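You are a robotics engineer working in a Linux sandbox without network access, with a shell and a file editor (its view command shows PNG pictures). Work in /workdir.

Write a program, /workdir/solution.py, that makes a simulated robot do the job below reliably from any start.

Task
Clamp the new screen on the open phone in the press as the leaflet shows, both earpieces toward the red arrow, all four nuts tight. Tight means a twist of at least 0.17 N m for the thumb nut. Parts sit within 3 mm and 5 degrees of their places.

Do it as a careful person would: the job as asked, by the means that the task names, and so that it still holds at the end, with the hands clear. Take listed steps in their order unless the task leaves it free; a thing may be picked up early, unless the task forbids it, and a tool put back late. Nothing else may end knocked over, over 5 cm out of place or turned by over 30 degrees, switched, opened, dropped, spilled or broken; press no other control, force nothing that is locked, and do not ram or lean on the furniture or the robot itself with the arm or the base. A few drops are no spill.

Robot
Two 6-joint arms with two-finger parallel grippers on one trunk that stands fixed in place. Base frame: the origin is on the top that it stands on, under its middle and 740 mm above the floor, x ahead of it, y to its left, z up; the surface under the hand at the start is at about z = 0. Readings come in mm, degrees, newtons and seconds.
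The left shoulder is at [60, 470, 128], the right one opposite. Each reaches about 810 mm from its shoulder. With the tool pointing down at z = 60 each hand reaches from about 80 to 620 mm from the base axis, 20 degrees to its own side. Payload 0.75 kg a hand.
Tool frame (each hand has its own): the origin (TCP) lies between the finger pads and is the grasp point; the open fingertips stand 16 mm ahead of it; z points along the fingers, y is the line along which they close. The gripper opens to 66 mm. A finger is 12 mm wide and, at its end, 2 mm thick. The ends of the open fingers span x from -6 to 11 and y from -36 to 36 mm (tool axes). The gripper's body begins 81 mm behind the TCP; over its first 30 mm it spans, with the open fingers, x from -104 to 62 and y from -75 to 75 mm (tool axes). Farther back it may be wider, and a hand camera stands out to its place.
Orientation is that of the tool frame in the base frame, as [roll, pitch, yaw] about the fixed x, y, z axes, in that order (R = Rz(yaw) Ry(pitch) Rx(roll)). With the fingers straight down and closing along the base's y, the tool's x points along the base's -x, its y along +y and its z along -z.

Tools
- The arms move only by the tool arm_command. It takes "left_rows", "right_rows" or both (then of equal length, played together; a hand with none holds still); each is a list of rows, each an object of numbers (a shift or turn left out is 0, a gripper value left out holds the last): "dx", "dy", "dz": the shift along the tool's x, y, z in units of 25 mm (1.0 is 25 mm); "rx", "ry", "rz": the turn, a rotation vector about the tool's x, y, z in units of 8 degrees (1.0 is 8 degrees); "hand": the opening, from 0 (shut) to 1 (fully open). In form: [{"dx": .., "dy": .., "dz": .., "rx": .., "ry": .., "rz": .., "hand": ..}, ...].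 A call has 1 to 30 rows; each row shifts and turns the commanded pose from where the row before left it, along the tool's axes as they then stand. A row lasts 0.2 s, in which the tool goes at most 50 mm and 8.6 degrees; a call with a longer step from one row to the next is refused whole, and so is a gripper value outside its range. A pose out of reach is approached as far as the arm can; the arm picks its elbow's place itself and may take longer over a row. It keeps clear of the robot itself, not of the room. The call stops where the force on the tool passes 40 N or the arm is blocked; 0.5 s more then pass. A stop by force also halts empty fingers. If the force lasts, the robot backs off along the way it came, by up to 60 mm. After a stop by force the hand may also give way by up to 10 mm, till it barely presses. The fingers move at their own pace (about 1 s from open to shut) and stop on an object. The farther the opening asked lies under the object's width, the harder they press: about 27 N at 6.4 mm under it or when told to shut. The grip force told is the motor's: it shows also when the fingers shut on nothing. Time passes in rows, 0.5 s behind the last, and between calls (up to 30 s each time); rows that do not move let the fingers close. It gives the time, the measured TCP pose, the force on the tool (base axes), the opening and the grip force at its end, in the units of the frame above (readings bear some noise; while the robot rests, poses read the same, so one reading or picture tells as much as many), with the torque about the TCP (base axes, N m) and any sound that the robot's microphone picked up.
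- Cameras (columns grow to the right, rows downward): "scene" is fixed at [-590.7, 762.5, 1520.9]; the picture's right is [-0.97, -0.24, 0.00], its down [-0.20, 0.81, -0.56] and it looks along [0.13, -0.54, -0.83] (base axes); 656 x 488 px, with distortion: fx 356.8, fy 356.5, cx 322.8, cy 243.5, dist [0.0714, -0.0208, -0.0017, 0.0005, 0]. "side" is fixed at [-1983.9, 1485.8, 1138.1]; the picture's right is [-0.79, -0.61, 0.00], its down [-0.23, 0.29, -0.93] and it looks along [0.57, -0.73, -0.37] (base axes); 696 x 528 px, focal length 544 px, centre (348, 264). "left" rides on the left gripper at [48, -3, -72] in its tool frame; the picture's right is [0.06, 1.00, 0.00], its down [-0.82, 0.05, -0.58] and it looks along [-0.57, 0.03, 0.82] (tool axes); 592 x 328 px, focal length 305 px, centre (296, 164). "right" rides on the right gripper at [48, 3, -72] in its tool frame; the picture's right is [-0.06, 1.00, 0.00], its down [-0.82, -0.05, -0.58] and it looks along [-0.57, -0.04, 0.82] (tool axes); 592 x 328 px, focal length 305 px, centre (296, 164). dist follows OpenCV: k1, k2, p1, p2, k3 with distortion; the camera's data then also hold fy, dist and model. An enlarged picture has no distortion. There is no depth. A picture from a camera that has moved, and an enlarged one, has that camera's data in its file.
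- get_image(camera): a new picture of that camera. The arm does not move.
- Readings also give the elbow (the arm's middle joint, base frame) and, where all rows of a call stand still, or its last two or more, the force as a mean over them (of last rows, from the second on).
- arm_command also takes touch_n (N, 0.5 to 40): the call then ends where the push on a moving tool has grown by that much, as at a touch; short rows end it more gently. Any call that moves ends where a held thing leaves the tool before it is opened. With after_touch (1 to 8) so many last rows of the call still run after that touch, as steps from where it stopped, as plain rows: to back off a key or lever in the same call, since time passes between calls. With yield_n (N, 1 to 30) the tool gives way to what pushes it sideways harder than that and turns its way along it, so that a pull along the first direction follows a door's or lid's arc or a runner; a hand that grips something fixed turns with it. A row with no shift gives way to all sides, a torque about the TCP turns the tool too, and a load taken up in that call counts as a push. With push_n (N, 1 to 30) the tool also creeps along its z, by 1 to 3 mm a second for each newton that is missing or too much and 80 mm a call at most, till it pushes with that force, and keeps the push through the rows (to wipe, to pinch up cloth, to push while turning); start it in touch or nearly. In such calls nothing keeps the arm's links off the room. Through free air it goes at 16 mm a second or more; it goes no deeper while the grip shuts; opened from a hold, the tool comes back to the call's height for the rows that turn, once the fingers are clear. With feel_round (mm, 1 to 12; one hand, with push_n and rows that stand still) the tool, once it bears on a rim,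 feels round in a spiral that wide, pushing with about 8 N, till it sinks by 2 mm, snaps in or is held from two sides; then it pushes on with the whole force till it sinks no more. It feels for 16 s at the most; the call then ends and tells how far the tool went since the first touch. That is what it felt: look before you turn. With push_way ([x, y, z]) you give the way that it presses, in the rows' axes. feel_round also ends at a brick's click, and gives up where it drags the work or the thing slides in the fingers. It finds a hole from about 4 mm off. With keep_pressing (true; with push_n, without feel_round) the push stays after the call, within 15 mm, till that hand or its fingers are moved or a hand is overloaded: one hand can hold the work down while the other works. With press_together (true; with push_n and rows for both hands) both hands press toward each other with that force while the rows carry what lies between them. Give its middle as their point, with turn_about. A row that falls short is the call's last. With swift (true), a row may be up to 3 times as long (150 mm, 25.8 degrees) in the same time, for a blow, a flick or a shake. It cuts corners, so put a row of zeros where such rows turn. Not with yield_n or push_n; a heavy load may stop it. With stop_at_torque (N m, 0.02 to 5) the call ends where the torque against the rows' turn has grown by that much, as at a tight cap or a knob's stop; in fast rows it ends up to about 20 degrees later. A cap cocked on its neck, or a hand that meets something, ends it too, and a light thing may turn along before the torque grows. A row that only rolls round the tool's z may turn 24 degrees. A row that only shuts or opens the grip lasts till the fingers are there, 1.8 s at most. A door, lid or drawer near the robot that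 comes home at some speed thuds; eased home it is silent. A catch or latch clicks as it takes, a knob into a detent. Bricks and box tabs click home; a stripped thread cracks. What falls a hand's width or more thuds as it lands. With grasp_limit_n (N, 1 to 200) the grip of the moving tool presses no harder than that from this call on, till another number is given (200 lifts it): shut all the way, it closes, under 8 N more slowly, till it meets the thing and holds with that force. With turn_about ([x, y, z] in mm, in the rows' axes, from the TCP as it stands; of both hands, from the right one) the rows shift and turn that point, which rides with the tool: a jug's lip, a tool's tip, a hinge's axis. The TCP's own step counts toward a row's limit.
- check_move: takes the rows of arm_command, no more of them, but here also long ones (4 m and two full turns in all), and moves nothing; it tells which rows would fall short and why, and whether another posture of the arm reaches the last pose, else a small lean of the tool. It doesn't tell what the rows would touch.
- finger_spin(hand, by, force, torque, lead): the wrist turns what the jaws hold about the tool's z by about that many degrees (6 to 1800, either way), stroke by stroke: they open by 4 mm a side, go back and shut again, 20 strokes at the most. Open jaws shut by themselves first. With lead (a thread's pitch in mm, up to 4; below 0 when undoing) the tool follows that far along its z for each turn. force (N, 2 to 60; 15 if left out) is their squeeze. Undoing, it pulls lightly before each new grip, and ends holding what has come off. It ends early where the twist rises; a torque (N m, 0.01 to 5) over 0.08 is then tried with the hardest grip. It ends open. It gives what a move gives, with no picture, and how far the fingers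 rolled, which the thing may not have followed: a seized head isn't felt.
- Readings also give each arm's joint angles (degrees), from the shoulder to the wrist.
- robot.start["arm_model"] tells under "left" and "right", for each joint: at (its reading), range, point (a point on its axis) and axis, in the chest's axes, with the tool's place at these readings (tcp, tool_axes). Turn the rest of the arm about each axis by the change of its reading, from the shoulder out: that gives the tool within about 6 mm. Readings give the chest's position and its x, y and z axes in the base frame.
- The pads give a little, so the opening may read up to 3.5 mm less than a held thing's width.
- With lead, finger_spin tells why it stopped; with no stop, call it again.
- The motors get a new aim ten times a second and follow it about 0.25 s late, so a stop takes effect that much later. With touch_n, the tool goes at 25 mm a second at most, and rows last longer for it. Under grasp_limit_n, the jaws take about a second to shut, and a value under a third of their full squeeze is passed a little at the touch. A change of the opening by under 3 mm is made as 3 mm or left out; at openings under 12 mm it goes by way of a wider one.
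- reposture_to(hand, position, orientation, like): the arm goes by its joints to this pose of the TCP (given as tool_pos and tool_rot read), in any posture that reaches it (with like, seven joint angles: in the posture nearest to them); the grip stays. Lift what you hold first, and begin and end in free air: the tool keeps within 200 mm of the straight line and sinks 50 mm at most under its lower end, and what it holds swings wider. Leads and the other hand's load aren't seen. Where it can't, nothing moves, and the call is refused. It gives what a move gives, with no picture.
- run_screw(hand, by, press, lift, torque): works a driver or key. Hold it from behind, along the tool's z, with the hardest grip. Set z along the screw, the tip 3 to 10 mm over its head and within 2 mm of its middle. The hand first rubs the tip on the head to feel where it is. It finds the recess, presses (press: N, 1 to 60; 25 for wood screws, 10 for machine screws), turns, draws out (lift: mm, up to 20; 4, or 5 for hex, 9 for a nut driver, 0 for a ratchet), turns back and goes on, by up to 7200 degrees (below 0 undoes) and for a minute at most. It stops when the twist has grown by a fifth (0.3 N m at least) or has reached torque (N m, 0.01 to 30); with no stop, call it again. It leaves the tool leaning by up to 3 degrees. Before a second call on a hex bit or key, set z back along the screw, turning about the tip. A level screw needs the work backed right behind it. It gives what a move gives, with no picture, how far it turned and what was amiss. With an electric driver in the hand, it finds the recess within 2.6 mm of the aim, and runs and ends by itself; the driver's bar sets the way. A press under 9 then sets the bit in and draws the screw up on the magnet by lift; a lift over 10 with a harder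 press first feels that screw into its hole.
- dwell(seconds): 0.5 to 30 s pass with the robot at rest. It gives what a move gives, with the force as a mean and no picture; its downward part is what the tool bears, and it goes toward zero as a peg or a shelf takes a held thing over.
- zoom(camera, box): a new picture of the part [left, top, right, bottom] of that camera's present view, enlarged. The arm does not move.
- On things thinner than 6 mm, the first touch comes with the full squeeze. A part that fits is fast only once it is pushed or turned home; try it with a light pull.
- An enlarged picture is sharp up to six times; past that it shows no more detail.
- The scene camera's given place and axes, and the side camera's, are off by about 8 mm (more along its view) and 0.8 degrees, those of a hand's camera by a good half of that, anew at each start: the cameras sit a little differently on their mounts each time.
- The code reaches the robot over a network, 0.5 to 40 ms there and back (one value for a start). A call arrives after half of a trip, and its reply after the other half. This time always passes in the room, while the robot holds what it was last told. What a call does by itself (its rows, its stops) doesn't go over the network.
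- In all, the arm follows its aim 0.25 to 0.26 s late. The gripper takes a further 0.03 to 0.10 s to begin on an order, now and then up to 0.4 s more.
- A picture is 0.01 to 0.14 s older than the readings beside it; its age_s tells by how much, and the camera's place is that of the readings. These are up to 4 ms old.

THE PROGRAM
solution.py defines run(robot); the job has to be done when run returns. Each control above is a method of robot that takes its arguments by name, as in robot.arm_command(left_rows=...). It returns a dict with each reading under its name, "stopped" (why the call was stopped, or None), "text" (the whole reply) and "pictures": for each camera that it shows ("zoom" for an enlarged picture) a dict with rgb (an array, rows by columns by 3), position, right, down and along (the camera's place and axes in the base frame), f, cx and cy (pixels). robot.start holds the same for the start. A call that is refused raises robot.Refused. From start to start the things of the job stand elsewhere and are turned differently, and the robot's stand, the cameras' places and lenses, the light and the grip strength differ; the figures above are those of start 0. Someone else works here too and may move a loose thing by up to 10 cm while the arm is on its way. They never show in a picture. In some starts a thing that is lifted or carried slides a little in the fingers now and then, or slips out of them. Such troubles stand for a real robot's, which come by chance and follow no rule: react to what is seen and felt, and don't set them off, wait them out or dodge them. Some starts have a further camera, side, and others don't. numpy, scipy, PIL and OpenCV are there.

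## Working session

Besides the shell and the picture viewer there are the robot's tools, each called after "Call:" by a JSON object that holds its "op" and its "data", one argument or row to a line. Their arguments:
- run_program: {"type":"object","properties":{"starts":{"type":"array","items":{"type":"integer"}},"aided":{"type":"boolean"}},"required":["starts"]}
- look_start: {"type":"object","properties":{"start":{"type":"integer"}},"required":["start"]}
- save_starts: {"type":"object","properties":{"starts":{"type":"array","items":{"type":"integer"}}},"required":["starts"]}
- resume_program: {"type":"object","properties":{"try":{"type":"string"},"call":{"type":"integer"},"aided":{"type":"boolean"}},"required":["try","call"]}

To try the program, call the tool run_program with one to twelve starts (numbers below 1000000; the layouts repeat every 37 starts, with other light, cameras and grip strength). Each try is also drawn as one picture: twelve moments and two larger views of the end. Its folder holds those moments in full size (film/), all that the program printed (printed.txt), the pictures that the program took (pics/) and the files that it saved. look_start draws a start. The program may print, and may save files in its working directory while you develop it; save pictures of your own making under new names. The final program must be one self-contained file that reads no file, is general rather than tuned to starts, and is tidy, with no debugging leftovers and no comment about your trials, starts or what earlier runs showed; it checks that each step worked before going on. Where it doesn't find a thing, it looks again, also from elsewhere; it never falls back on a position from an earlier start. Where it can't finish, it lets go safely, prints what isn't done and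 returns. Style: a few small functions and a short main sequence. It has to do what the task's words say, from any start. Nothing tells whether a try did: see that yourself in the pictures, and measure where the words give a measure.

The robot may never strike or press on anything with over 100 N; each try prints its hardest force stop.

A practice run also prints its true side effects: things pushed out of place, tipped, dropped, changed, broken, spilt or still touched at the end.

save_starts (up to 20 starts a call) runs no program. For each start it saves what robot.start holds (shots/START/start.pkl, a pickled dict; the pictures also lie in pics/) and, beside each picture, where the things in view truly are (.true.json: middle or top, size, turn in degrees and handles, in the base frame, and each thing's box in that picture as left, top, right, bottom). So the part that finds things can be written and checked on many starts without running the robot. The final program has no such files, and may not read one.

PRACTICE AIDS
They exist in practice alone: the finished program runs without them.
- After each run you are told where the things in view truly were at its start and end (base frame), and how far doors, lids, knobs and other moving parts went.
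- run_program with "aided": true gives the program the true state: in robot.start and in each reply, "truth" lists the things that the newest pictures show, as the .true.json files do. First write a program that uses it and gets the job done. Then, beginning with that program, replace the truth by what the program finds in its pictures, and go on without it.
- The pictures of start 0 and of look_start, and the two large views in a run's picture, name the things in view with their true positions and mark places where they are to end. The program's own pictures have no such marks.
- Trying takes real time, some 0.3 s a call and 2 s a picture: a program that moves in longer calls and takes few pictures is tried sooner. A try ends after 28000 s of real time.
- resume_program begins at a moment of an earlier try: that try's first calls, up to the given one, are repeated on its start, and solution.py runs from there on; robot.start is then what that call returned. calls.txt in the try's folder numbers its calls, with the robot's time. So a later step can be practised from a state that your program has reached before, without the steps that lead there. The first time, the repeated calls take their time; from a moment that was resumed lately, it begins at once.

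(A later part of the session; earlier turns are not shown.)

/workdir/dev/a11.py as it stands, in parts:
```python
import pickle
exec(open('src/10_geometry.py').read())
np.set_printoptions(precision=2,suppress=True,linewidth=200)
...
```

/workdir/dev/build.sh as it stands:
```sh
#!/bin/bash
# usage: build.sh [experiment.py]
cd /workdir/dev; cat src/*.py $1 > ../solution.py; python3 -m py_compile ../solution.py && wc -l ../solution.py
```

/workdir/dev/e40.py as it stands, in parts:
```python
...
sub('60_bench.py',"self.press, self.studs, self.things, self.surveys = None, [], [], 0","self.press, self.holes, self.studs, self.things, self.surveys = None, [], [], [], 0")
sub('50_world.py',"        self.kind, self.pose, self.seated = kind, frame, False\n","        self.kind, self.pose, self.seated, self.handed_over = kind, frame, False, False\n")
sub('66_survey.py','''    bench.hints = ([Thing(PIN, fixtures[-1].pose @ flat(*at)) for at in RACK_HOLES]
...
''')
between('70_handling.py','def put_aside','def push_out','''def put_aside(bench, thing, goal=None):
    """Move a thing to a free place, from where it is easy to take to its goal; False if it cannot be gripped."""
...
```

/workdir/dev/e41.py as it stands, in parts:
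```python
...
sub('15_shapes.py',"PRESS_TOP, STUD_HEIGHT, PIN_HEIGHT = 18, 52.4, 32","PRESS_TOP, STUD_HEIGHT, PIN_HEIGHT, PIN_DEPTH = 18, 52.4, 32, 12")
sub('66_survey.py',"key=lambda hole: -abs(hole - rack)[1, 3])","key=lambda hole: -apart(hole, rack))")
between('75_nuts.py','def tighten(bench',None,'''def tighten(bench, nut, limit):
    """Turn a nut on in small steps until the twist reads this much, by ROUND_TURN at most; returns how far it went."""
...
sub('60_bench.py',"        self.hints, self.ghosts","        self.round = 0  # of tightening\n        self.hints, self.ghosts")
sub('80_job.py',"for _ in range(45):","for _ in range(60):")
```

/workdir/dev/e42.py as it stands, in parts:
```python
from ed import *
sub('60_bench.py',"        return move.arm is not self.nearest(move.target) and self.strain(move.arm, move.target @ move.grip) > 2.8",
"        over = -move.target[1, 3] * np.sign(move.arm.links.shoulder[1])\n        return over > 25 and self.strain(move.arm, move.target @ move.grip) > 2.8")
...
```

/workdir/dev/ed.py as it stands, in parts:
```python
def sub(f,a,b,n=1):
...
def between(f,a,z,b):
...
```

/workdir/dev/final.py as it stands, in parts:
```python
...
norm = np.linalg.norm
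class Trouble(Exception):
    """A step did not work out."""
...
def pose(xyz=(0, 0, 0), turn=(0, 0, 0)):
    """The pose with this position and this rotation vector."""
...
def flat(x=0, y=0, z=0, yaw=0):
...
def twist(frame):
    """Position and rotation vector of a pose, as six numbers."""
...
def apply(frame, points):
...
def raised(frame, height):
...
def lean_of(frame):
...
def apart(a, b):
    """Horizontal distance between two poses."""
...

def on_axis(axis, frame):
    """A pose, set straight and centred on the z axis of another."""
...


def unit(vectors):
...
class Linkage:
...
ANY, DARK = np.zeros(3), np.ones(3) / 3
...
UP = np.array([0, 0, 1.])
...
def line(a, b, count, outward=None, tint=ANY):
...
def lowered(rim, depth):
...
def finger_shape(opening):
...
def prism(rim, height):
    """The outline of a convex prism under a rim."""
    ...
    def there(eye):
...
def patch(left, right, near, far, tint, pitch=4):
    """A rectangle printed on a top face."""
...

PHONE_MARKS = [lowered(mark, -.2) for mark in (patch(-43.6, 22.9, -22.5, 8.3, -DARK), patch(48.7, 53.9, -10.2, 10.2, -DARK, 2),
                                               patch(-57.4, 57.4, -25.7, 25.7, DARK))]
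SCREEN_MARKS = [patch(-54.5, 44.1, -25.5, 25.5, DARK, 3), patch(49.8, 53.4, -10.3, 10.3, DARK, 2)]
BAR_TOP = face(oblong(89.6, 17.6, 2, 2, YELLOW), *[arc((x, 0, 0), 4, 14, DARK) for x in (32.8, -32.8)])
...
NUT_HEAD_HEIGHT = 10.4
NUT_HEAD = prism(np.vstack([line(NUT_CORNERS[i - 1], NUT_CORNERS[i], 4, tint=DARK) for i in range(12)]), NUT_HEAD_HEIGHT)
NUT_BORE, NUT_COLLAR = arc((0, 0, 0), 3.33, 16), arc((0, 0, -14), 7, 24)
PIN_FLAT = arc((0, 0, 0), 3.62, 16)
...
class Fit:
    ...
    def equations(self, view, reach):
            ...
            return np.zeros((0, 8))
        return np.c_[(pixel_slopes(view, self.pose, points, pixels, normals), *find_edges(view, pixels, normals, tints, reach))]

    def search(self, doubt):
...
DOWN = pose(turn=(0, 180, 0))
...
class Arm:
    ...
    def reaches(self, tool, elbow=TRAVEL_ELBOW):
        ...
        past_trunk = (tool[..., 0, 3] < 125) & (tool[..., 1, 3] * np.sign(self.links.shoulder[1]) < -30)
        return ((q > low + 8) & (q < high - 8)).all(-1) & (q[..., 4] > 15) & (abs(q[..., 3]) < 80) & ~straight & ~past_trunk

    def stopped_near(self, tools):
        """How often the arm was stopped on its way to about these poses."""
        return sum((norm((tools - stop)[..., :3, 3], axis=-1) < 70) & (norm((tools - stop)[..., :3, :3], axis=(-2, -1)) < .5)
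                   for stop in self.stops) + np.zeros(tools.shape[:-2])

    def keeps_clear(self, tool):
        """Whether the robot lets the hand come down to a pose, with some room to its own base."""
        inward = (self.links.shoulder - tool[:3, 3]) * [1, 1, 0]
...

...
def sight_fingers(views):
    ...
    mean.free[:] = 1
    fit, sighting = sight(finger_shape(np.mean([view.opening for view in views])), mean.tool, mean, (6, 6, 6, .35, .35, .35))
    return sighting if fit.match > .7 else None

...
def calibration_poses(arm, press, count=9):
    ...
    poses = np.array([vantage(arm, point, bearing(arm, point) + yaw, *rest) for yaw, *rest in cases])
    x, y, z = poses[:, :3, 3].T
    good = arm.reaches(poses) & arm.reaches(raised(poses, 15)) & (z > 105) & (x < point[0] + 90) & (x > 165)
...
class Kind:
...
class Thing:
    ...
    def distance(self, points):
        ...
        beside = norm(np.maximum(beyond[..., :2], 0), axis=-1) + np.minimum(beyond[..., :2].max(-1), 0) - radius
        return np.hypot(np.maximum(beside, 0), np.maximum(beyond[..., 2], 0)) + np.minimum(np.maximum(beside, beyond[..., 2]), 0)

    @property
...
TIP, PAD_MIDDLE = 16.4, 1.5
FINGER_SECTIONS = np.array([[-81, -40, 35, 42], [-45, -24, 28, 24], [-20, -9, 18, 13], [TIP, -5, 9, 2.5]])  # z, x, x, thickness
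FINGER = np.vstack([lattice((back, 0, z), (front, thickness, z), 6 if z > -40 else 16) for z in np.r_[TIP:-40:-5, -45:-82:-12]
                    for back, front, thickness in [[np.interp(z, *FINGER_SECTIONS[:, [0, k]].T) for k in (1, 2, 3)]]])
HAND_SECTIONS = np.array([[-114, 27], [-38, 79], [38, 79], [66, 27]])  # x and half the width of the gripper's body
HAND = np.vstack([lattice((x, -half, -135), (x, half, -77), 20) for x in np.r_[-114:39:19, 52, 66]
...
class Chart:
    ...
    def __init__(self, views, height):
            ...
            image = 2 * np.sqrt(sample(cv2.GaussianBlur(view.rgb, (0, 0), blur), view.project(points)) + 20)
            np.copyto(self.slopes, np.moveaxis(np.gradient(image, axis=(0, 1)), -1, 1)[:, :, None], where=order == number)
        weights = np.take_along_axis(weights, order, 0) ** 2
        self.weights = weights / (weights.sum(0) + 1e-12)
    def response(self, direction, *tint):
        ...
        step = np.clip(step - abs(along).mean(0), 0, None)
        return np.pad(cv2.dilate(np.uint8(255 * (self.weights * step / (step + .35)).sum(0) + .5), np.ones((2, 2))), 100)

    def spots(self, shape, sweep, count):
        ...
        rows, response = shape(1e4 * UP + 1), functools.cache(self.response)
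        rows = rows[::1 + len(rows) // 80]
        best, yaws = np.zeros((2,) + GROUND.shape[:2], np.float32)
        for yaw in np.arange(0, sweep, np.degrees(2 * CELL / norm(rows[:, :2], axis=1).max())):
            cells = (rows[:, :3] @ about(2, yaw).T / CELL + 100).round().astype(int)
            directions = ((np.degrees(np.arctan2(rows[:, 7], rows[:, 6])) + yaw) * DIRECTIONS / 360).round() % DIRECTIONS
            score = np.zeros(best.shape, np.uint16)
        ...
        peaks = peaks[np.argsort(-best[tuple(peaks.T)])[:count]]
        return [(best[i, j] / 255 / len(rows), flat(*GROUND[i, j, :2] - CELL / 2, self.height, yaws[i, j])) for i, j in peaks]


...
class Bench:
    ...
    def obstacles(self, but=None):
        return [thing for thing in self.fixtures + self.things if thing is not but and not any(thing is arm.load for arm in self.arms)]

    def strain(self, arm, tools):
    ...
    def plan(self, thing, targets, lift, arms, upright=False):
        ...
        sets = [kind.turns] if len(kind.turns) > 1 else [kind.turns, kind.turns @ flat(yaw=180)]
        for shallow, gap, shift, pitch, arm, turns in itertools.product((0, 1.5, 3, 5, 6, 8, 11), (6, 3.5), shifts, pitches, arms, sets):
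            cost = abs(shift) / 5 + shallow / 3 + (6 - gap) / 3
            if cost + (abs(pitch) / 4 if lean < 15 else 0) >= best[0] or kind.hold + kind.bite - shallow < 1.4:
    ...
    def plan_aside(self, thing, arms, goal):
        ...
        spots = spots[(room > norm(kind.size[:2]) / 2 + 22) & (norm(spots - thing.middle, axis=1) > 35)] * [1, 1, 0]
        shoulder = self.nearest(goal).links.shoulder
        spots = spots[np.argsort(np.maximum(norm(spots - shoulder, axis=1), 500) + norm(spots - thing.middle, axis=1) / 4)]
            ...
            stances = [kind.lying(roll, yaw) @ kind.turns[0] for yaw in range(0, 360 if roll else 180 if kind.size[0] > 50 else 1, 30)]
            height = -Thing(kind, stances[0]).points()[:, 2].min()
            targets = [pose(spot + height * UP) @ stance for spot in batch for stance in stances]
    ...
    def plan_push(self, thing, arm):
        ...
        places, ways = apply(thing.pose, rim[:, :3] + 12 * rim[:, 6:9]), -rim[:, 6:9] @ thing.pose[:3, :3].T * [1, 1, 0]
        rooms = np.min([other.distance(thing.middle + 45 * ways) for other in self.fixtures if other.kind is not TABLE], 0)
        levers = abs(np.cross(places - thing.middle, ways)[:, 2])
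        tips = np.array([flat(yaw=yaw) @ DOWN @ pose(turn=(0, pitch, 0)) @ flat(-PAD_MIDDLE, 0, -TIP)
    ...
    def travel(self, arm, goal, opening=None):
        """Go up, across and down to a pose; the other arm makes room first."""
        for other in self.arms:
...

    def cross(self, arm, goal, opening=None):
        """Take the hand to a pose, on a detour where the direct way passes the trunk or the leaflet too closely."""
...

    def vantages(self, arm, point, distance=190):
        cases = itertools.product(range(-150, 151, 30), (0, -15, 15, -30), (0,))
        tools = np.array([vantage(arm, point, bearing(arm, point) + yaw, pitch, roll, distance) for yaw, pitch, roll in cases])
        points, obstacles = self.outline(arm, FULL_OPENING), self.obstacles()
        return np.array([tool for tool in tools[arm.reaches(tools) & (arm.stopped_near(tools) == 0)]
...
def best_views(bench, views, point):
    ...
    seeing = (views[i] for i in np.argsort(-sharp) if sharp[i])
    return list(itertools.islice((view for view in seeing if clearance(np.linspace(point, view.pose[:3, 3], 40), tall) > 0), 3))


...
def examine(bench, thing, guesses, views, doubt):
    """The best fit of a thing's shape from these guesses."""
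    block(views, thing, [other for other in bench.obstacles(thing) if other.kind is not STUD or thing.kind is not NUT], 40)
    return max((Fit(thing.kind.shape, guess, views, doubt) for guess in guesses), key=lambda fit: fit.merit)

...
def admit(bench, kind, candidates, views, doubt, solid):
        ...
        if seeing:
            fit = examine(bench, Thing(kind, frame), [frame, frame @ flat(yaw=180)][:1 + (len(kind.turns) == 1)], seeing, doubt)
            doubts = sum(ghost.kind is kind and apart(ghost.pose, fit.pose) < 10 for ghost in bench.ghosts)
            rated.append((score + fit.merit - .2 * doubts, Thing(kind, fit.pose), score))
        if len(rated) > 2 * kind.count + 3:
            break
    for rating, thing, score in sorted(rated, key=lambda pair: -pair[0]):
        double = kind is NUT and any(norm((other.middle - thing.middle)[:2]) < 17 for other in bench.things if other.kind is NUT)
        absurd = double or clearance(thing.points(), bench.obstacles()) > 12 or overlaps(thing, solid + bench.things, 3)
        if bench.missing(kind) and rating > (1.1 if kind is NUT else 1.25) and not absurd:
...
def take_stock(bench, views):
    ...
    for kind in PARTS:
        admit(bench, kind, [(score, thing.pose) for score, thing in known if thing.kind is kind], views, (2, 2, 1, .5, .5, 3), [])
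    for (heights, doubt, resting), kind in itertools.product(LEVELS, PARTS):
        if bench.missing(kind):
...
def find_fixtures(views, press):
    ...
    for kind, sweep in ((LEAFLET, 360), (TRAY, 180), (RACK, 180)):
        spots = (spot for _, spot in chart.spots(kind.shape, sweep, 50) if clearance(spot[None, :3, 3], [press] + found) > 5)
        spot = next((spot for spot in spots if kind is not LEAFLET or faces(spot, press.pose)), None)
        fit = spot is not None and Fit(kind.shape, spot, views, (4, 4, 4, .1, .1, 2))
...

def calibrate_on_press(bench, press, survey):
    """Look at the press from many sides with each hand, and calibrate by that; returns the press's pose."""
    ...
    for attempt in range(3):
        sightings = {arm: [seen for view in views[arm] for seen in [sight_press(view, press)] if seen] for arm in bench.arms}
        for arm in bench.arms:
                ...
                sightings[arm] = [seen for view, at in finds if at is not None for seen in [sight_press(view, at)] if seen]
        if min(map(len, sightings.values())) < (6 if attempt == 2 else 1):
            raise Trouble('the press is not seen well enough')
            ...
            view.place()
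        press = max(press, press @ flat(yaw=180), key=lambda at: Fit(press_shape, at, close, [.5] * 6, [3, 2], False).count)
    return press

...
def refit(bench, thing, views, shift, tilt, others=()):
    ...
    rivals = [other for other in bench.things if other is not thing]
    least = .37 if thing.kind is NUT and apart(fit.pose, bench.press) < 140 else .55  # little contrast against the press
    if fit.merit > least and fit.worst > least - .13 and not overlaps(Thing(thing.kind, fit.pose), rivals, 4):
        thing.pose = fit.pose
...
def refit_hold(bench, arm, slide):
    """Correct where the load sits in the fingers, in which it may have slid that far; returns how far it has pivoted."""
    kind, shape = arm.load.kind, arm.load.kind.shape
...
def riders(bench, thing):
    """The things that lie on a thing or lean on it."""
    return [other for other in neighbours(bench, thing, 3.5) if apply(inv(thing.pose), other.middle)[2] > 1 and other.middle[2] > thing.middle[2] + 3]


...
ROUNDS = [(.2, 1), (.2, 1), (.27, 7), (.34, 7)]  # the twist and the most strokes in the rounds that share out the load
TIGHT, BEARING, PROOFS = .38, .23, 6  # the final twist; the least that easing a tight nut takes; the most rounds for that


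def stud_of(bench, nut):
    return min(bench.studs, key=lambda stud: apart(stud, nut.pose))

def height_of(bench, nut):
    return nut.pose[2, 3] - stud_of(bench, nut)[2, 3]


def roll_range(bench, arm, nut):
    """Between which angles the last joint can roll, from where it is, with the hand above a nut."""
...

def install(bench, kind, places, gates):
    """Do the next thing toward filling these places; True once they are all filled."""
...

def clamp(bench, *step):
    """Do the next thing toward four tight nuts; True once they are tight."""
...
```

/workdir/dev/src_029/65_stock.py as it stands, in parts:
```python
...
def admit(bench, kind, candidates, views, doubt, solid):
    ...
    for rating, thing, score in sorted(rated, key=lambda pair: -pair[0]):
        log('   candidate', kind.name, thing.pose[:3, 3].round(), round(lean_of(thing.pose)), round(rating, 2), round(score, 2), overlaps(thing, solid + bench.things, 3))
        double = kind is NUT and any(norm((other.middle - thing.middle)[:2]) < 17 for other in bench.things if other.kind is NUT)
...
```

```bash
cd /workdir/dev; export OMP_NUM_THREADS=1; cp -r src src_pre_tidy; python3 - <<'E'
from ed import *
sub('16_parts.py',"""PHONE_MARKS = [lowered(mark, -.2) for mark in (patch(-43.6, 22.9, -22.5, 8.3, -DARK), patch(48.7, 53.9, -10.2, 10.2, -DARK, 2),
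""","""PHONE_MARKS = [lowered(mark, -.2) for mark in (patch(-43.6, 22.9, -22.5, 8.3, -DARK),
                                               patch(48.7, 53.9, -10.2, 10.2, -DARK, 2),
""")
sub('16_parts.py',"""NUT_HEAD = prism(np.vstack([line(NUT_CORNERS[i - 1], NUT_CORNERS[i], 4, tint=DARK) for i in range(12)]), NUT_HEAD_HEIGHT)
""","""NUT_RIM = np.vstack([line(NUT_CORNERS[i - 1], NUT_CORNERS[i], 4, tint=DARK) for i in range(12)])
NUT_HEAD = prism(NUT_RIM, NUT_HEAD_HEIGHT)
""")
sub('20_edges.py',"""        return np.c_[(pixel_slopes(view, self.pose, points, pixels, normals), *find_edges(view, pixels, normals, tints, reach))]
""","""        shifts, found = find_edges(view, pixels, normals, tints, reach)
        return np.c_[pixel_slopes(view, self.pose, points, pixels, normals), shifts, found]
""")
sub('30_arm.py',"""        return ((q > low + 8) & (q < high - 8)).all(-1) & (q[..., 4] > 15) & (abs(q[..., 3]) < 80) & ~straight & ~past_trunk
""","""        easy_wrist = (q[..., 4] > 15) & (abs(q[..., 3]) < 80)
        return ((q > low + 8) & (q < high - 8)).all(-1) & easy_wrist & ~straight & ~past_trunk
""")
between('30_arm.py',"        return sum((norm((tools - stop)","\n    def keeps_clear","""        gaps = tools[..., None, :3, :] - np.reshape(self.stops, (-1, 4, 4))[:, :3]
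        return ((norm(gaps[..., 3], axis=-1) < 70) & (norm(gaps[..., :3], axis=(-2, -1)) < .5)).sum(-1)
""")
sub('40_calibrate.py',"""    fit, sighting = sight(finger_shape(np.mean([view.opening for view in views])), mean.tool, mean, (6, 6, 6, .35, .35, .35))
""","""    shape = finger_shape(np.mean([view.opening for view in views]))
    fit, sighting = sight(shape, mean.tool, mean, (6, 6, 6, .35, .35, .35))
""")
sub('40_calibrate.py',"x, y, z = poses[:, :3, 3].T","x, _, z = poses[:, :3, 3].T")
sub('50_world.py',"""        return np.hypot(np.maximum(beside, 0), np.maximum(beyond[..., 2], 0)) + np.minimum(np.maximum(beside, beyond[..., 2]), 0)
""","""        above = beyond[..., 2]
        return np.hypot(np.maximum(beside, 0), np.maximum(above, 0)) + np.minimum(np.maximum(beside, above), 0)
""")
between('50_world.py',"FINGER_SECTIONS = ","HAND_SECTIONS","""FINGER_SECTIONS = np.array([[-81, -40, 35, 42], [-45, -24, 28, 24], [-20, -9, 18, 13], [TIP, -5, 9, 2.5]])  # z, x, x, y
FINGER = np.vstack([lattice((back, 0, z), (front, thickness, z), 6 if z > -40 else 16)
                    for z in np.r_[TIP:-40:-5, -45:-82:-12]
                    for back, front, thickness in [[np.interp(z, *FINGER_SECTIONS[:, [0, k]].T) for k in (1, 2, 3)]]])
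""")
sub('55_search.py',"""            np.copyto(self.slopes, np.moveaxis(np.gradient(image, axis=(0, 1)), -1, 1)[:, :, None], where=order == number)
""","""            slopes = np.moveaxis(np.gradient(image, axis=(0, 1)), -1, 1)
            np.copyto(self.slopes, slopes[:, :, None], where=order == number)
""")
sub('55_search.py',"""        return np.pad(cv2.dilate(np.uint8(255 * (self.weights * step / (step + .35)).sum(0) + .5), np.ones((2, 2))), 100)
""","""        strength = np.uint8(255 * (self.weights * step / (step + .35)).sum(0) + .5)
        return np.pad(cv2.dilate(strength, np.ones((2, 2))), 100)
""")
sub('55_search.py',"""        rows = rows[::1 + len(rows) // 80]
""","""        rows = rows[::1 + len(rows) // 80]
        outward = np.degrees(np.arctan2(rows[:, 7], rows[:, 6]))
""")
sub('55_search.py',"((np.degrees(np.arctan2(rows[:, 7], rows[:, 6])) + yaw) * DIRECTIONS","((outward + yaw) * DIRECTIONS")
sub('55_search.py',"self.height, yaws[i, j])) for i, j in peaks]","self.height, yaws[i, j]))\n                for i, j in peaks]")
sub('60_bench.py',"""        return [thing for thing in self.fixtures + self.things if thing is not but and not any(thing is arm.load for arm in self.arms)]
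""","""        left_out = [but] + [arm.load for arm in self.arms]
        return [thing for thing in self.fixtures + self.things if thing not in left_out]
""")
sub('60_bench.py',"""        for shallow, gap, shift, pitch, arm, turns in itertools.product((0, 1.5, 3, 5, 6, 8, 11), (6, 3.5), shifts, pitches, arms, sets):
""","""        options = itertools.product((0, 1.5, 3, 5, 6, 8, 11), (6, 3.5), shifts, pitches, arms, sets)
        for shallow, gap, shift, pitch, arm, turns in options:
""")
between('60_bench.py',"        shoulder = self.nearest(goal)","            height = -Thing","""        stretch = np.maximum(norm(spots - self.nearest(goal).links.shoulder, axis=1), 500)
        spots = spots[np.argsort(stretch + norm(spots - thing.middle, axis=1) / 4)]
        rolls = (90, 98) if lean > 115 else (0, 18) if lean > 60 else [0]
        for roll, batch in itertools.product(rolls, np.array_split(spots[:80], 8)):
            sweep = 360 if roll else 180 if kind.size[0] > 50 else 1
            stances = [kind.lying(roll, yaw) @ kind.turns[0] for yaw in range(0, sweep, 30)]
""")
sub('60_bench.py',"""        rooms = np.min([other.distance(thing.middle + 45 * ways) for other in self.fixtures if other.kind is not TABLE], 0)
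""","""        ends = thing.middle + 45 * ways
        rooms = np.min([other.distance(ends) for other in self.fixtures if other.kind is not TABLE], 0)
""")
between('60_bench.py',"    def cross(self","    def vantages",'''    def route(self, arm, start, end, points):
        """The joints' course between two poses, on a detour where these points would pass close by something tall."""
        hub = arm.links.shoulder * [1, .55, 0] + [190, 0, 0]
        hubs = [pose(hub + max(tool[2, 3], 160) * UP - tool[:3, 3]) @ tool for tool in (start, end)]
        out, back = (arm.leaned(pose(unit(tool[:3, 3] * [1, 1, 0]) * max(210 - norm(tool[:2, 3]), 0)) @ tool)
                     for tool in (start, end))
        tall, best = self.tall(), (-np.inf, None)
        for detour in ([], hubs[:1], hubs[1:], hubs, [out, *hubs, back]):
            course = sum(map(arm.course, [start, *detour], [*detour, end]), [])
            room = min(clearance(apply(arm.tool_at(q), points), tall) for q in course)
            if room > best[0] + 3:
                best = room, course
            if best[0] > 15:
                break
        if detour: log('   rooms', np.array([best[0]]), len(detour))
        return best[1]

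    def cross(self, arm, goal, opening=None):
        """Take the hand up, across and down to a pose."""
        points = self.outline(arm, opening)
        start, end = (arm.leaned(raised(tool, max(CRUISE - apply(tool, points)[:, 2].min(), 0)))
                      for tool in (arm.tool, goal))
        if start[2, 3] > arm.tool[2, 3] + 3:
            arm.glide(start, 20)
        arrived = arm.follow(self.route(arm, start, end, points), opening) and arm.glide(goal, 15)
        by_friction = arm.q[2] < TRAVEL_ELBOW + 10 and norm(arm.tool[:3, 3] - goal[:3, 3]) < 70
        if not (arrived or by_friction and arm.glide(goal, 10)):
            arm.stops.append(goal)
            raise Trouble('the %s arm was stopped on its way' % arm.side)

''')
sub('60_bench.py','"""Go up, across and down to a pose; the other arm makes room first."""','"""Take a hand to a pose; the other arm makes room first."""')
between('60_bench.py',"    def vantages","        points, obstacles = self.outline",'''    def vantages(self, arm, point):
        """The poses from which a hand's camera has a close view of a point."""
        cases = itertools.product(range(-150, 151, 30), (0, -15, 15, -30))
        tools = np.array([vantage(arm, point, bearing(arm, point) + yaw, pitch, 0, 190) for yaw, pitch in cases])
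''')
sub('65_stock.py',"""    return list(itertools.islice((view for view in seeing if clearance(np.linspace(point, view.pose[:3, 3], 40), tall) > 0), 3))
""","""    unhindered = (view for view in seeing if clearance(np.linspace(point, view.pose[:3, 3], 40), tall) > 0)
    return list(itertools.islice(unhindered, 3))
""")
sub('65_stock.py',"""    block(views, thing, [other for other in bench.obstacles(thing) if other.kind is not STUD or thing.kind is not NUT], 40)
""","""    others = [other for other in bench.obstacles(thing) if other.kind is not STUD or thing.kind is not NUT]
    block(views, thing, others, 40)
""")
sub('65_stock.py',"""            fit = examine(bench, Thing(kind, frame), [frame, frame @ flat(yaw=180)][:1 + (len(kind.turns) == 1)], seeing, doubt)
""","""            guesses = [frame, frame @ flat(yaw=180)] if len(kind.turns) == 1 else [frame]
            fit = examine(bench, Thing(kind, frame), guesses, seeing, doubt)
""")
sub('65_stock.py',"""        double = kind is NUT and any(norm((other.middle - thing.middle)[:2]) < 17 for other in bench.things if other.kind is NUT)
""","""        double = any(norm((other.middle - thing.middle)[:2]) < 17 for other in bench.things if kind is NUT is other.kind)
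""")
sub('65_stock.py',"Thing(kind, fit.pose), score))","Thing(kind, fit.pose)))")
sub('65_stock.py',"for rating, thing, score in sorted","for rating, thing in sorted")
sub('65_stock.py',"round(rating, 2), round(score, 2), ","round(rating, 2), ")
sub('65_stock.py',"""        double = any(norm((other.middle - thing.middle)[:2]) < 17 for other in bench.things if kind is NUT is other.kind)
""","""        double = kind is NUT and any(other.kind is NUT and norm((other.middle - thing.middle)[:2]) < 17
                                     for other in bench.things)
""")
sub('65_stock.py',"""        admit(bench, kind, [(score, thing.pose) for score, thing in known if thing.kind is kind], views, (2, 2, 1, .5, .5, 3), [])
""","""        places = [(score, thing.pose) for score, thing in known if thing.kind is kind]
        admit(bench, kind, places, views, (2, 2, 1, .5, .5, 3), [])
""")
sub('65_stock.py',"chart.spots(kind.shape, sweep, 50) if clearance(spot[None","chart.spots(kind.shape, sweep, 50)\n                 if clearance(spot[None")
between('66_survey.py',"        sightings = {arm: [seen","        if min(map(len","""        sightings = {arm: sightings_of(views[arm], press) for arm in bench.arms}
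        log('sightings', [len(seen) for seen in sightings.values()], [f is not None for f in fingers.values()])
""")
sub('66_survey.py',"def calibrate_on_press(",'''def sightings_of(views, press):
    """The sightings of the press in one hand's views: where it is expected, or else wherever each view shows it."""
    sightings = list(filter(None, (sight_press(view, press) for view in views)))
    if len(sightings) >= 3:
        return sightings
    finds = ((view, search_press([view])) for view in views)
    return list(filter(None, (sight_press(view, at) for view, at in finds if at is not None)))


def calibrate_on_press(''')
sub('66_survey.py',"press @ flat(yaw=180), key=lambda at","press @ flat(yaw=180),\n                    key=lambda at")
sub('70_handling.py',"""    least = .37 if thing.kind is NUT and apart(fit.pose, bench.press) < 140 else .55  # little contrast against the press
""","""    least = .37 if thing.kind is NUT and apart(fit.pose, bench.press) < 140 else .55  # black nuts on the dark press
""")
sub('70_handling.py',"Correct where the load sits in the fingers, in which it may have slid that far; returns how far it has pivoted.","Correct where the load sits in the fingers, having slid that far at most; returns how far it has pivoted.")
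sub('70_handling.py',"neighbours(bench, thing, 3.5) if apply(","neighbours(bench, thing, 3.5)\n            if apply(")
sub('75_nuts.py',"TIGHT, BEARING, PROOFS = .38, .23, 6  # the final twist; the least that easing a tight nut takes; the most rounds for that\n","TIGHT, BEARING = .38, .23  # the final twist, and the least that it takes to ease a nut that is tight\nPROOFS = 6  # the most rounds for finding all four so\n")
between('80_job.py',"def install(","def clamp(",'''def put_in(bench, thing, move, view, places, gates):
    """Carry a thing to one of these places, and see that it sits there."""
    arm, kind = move.arm, thing.kind
    log('  grip', twist(move.grip @ DOWN).round(), move.opening, arm.joints_for(thing.pose @ move.grip).round(), arm.joints_for(move.target @ move.grip).round())
    pick_up(bench, thing, move, view)
    lower_into(bench, arm, move.target, gates)
    place = nearest_of(places, move.target)
    if kind is NUT:
        start_nut(bench, arm, place)
    else:
        let_go(arm)
        thing.pose = move.target
        if not (refit(bench, thing, [arm.close_up(thing.points(10))], 1.3, 1.5) and sits_at(thing, place)):
            raise Trouble('the %s does not sit in its place' % kind.name)
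    log('DONE', kind.name, arm.reply['clock'])


def install(bench, kind, places, gates):
    """Do the next thing toward filling these places; True once they are all filled."""
    free = np.array([place for place in places if bench.vacant(place, kind)])
    if not len(free):
        return True
    things = sorted(bench.loose(kind), key=lambda thing: (lean_of(thing.pose) > 15, apart(thing.pose, bench.press)))
    if not things:
        raise Trouble('a %s is not to be seen' % kind.name)
    plan = functools.partial(bench.plan, targets=free, lift=gates[0] + 3.5, upright=kind is NUT)
    moves = ((thing, plan(thing, arms=bench.arms)) for thing in things if not riders(bench, thing))
    thing, move = next((pair for pair in moves if pair[1]), (things[0], None))
    if not move:
        return make_way(bench, thing)
    if kind in (PIN, BAR) and bench.far_over(move) and not thing.handed_over:
        thing.handed_over = True
        if put_aside(bench, thing, move.target):
            return False
    log('PICK', kind.name, move.arm.side, move.arm.reply['clock'])
    view = look_over(bench, move.arm, thing, thing.pose @ move.grip)
    if not sits_at(thing, nearest_of(free, thing.pose)) and not riders(bench, thing):
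        move = plan(thing, arms=[move.arm])
        if move:
            put_in(bench, thing, move, view, free, gates)


''')
sub('10_geometry.py',"def on_axis(",'''def nearest_of(places, frame):
    return min(places, key=lambda place: apart(place, frame))


def on_axis(''')
between('75_nuts.py',"def stud_of","def roll_range",'''def height_of(bench, nut):
    return nut.pose[2, 3] - nearest_of(bench.studs, nut.pose)[2, 3]


''')
sub('75_nuts.py',"stud_of(bench, nut)","nearest_of(bench.studs, nut.pose)",0)
E
python3 strip.py; awk 'length>120 {print FNR": "$0}' final.py; wc -l final.py; (python3 mk.py 35 1 11 > /tmp/mka.txt 2>&1 &) ; python3 d6.py 36 33; python3 mk.py 33; sleep 45; cat /tmp/mka.txt; python3 - <<'E'
import sys;sys.path.insert(0,'/workdir/dev')
from lib import *
import lib
lib.log=print
D,A,un=load('../runs/029_start35/log.pkl');V=[un(p) for p in D['cv']]
print(len(sightings_of(V[:9],D['press'])),len(sightings_of(V[:9],flat(70,40)@D['press'])),sight_fingers(V[:9]+[un(p) for p in D['sv'][6:]]) is not None)
a=A['right'];T=np.array([flat(300,-300,100)@DOWN,flat(300,-400,100)@DOWN,flat(300,-300,100,40)@DOWN]);print(a.stopped_near(T),a.stopped_near(T[0]));a.stops.append(T[0]);print(a.stopped_near(T),a.stopped_near(T[0]))
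E
```

```text
1760 final.py
== 36 14s [0.63, 0.6, 0.95] missing [] [(' bar', 9), (' bar', 5), (' nut', 7), (' nut', 8), (' nut', 47), (' nut', 7), ('late', 439)]
== 33 10s [0.71, 0.6, 0.87] missing [] [(' bar', 5), (' nut', 5)]
== 33 [] 12s  pin:r(p8) ASIDE  pin:r  pin:r(p8)  pin:r  pin:r bed:l hone:l reen:l pad:l late:r  bar:r(p24) ASIDE  bar:r  bar:l  nut:r  nut:r  nut:r ASIDE  nut:r  nut:l
Not done: each nut was tightened, but they do not all stay tight.
== 35 [] 15s ASIDE  pin:r  pin:l ASIDE  pin:r  pin:l  pin:r  pin:r bed:l hone:l reen:l pad:l ASIDE  nut:r late:r  bar:r ASIDE  bar:r  bar:r(p13)  nut:r  nut:r  nut:r ASIDE  nut:r  nut:l
Not done: each nut was tightened, but they do not all stay tight.
== 1 [2] 15s ASIDE  pin:r(p8)  pin:l(p13) ASIDE  pin:r  pin:l(p9)  pin:r  pin:r bed:l hone:l reen:l pad:l late:r(p16)  bar:r ASIDE  nut:r ASIDE  bar:r  bar:l  nut:l  nut:r ASIDE  nut:l(p8)  nut:l ASIDE  nut:r  nut:l
9 9 True
[0 0 0] 0
[1 0 0] 1
```

```bash
cat /tmp/mka.txt | tail -20; cd /workdir/dev; ls; ./build.sh; wc -l ../solution.py; ls ../runs | tail -20
```

```text
Not done: each nut was tightened, but they do not all stay tight.
== 35 [] 15s ASIDE  pin:r  pin:l ASIDE  pin:r  pin:l  pin:r  pin:r bed:l hone:l reen:l pad:l ASIDE  nut:r late:r  bar:r ASIDE  bar:r  bar:r(p13)  nut:r  nut:r  nut:r ASIDE  nut:r  nut:l
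Not done: each nut was tightened, but they do not all stay tight.
== 1 [2] 15s ASIDE  pin:r(p8)  pin:l(p13) ASIDE  pin:r  pin:l(p9)  pin:r  pin:r bed:l hone:l reen:l pad:l late:r(p16)  bar:r ASIDE  nut:r ASIDE  bar:r  bar:l  nut:l  nut:r ASIDE  nut:l(p8)  nut:l ASIDE  nut:r  nut:l
push clamp bar [ 223. -425.    5.] [ 163. -382.   18.  -17.   29.   58.] [55. -0.  0.]
Not done: each nut was tightened, but they do not all stay tight.
== 11 [] 56s  pin:r  pin:r  pin:r  pin:r bed:l hone:l reen:l pad:l late:r  bar:r ASIDE  nut:r 22s 23s  bar:r  nut:r  nut:r  nut:r  nut:r
__pycache__
a1.py
a10.py
a11.py
a12.py
a13.py
a14.py
a15.py
a16.py
a17.py
a2.py
a3.py
a4.py
a5.py
a6.py
a7.py
a8.py
a9.py
b1.py
b10.py
b11.py
b12.py
b2.py
b3.py
b4.py
b5.py
b6.py
b7.py
b8.py
b9.py
build.sh
c1.py
c2.py
c3.py
c4.py
c5.py
c6.py
cmp.py
d1.py
d10.py
d11.py
d12.py
d13.py
d14.py
d15.py
d16.py
d2.py
d3.py
d4.py
d5.py
d6.py
d7.py
d8.py
d9.py
e1.py
e2.py
e3.py
e4.py
e40.py
e41.py
e42.py
e5.py
e6.py
e7.py
e8.py
e9.py
ed.py
f1.py
f2.py
f3.py
f4.py
f5.py
final.py
g1.py
g2.py
g3.py
h1.py
h2.py
h3.py
h4.py
h5.py
h6.py
h7.py
kin.py
l1.py
l2.py
l3.py
l4.py
l5.py
lib.py
mk.py
mkres.py
mock.py
n1.py
nl.sh
pl.py
q1.py
q2.py
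q3.py
q4.py
res.py
sight014.pkl
src
src_019
src_029
src_pre_tidy
strip.py
t9.py
top.py
v0.py
v1.py
x0.py
x1.py
x10.py
x2.py
x3.py
x4.py
x5.py
x6.py
x7.py
x8.py
x9.py
1819 ../solution.py
1819 ../solution.py
028_start26
028_start27
028_start28
028_start29
028_start30
028_start31
029_start10
029_start12
029_start22
029_start3
029_start32
029_start33
029_start34
029_start35
029_start36
029_start4
029_start6
029_start8
030_start8
031_start8
```

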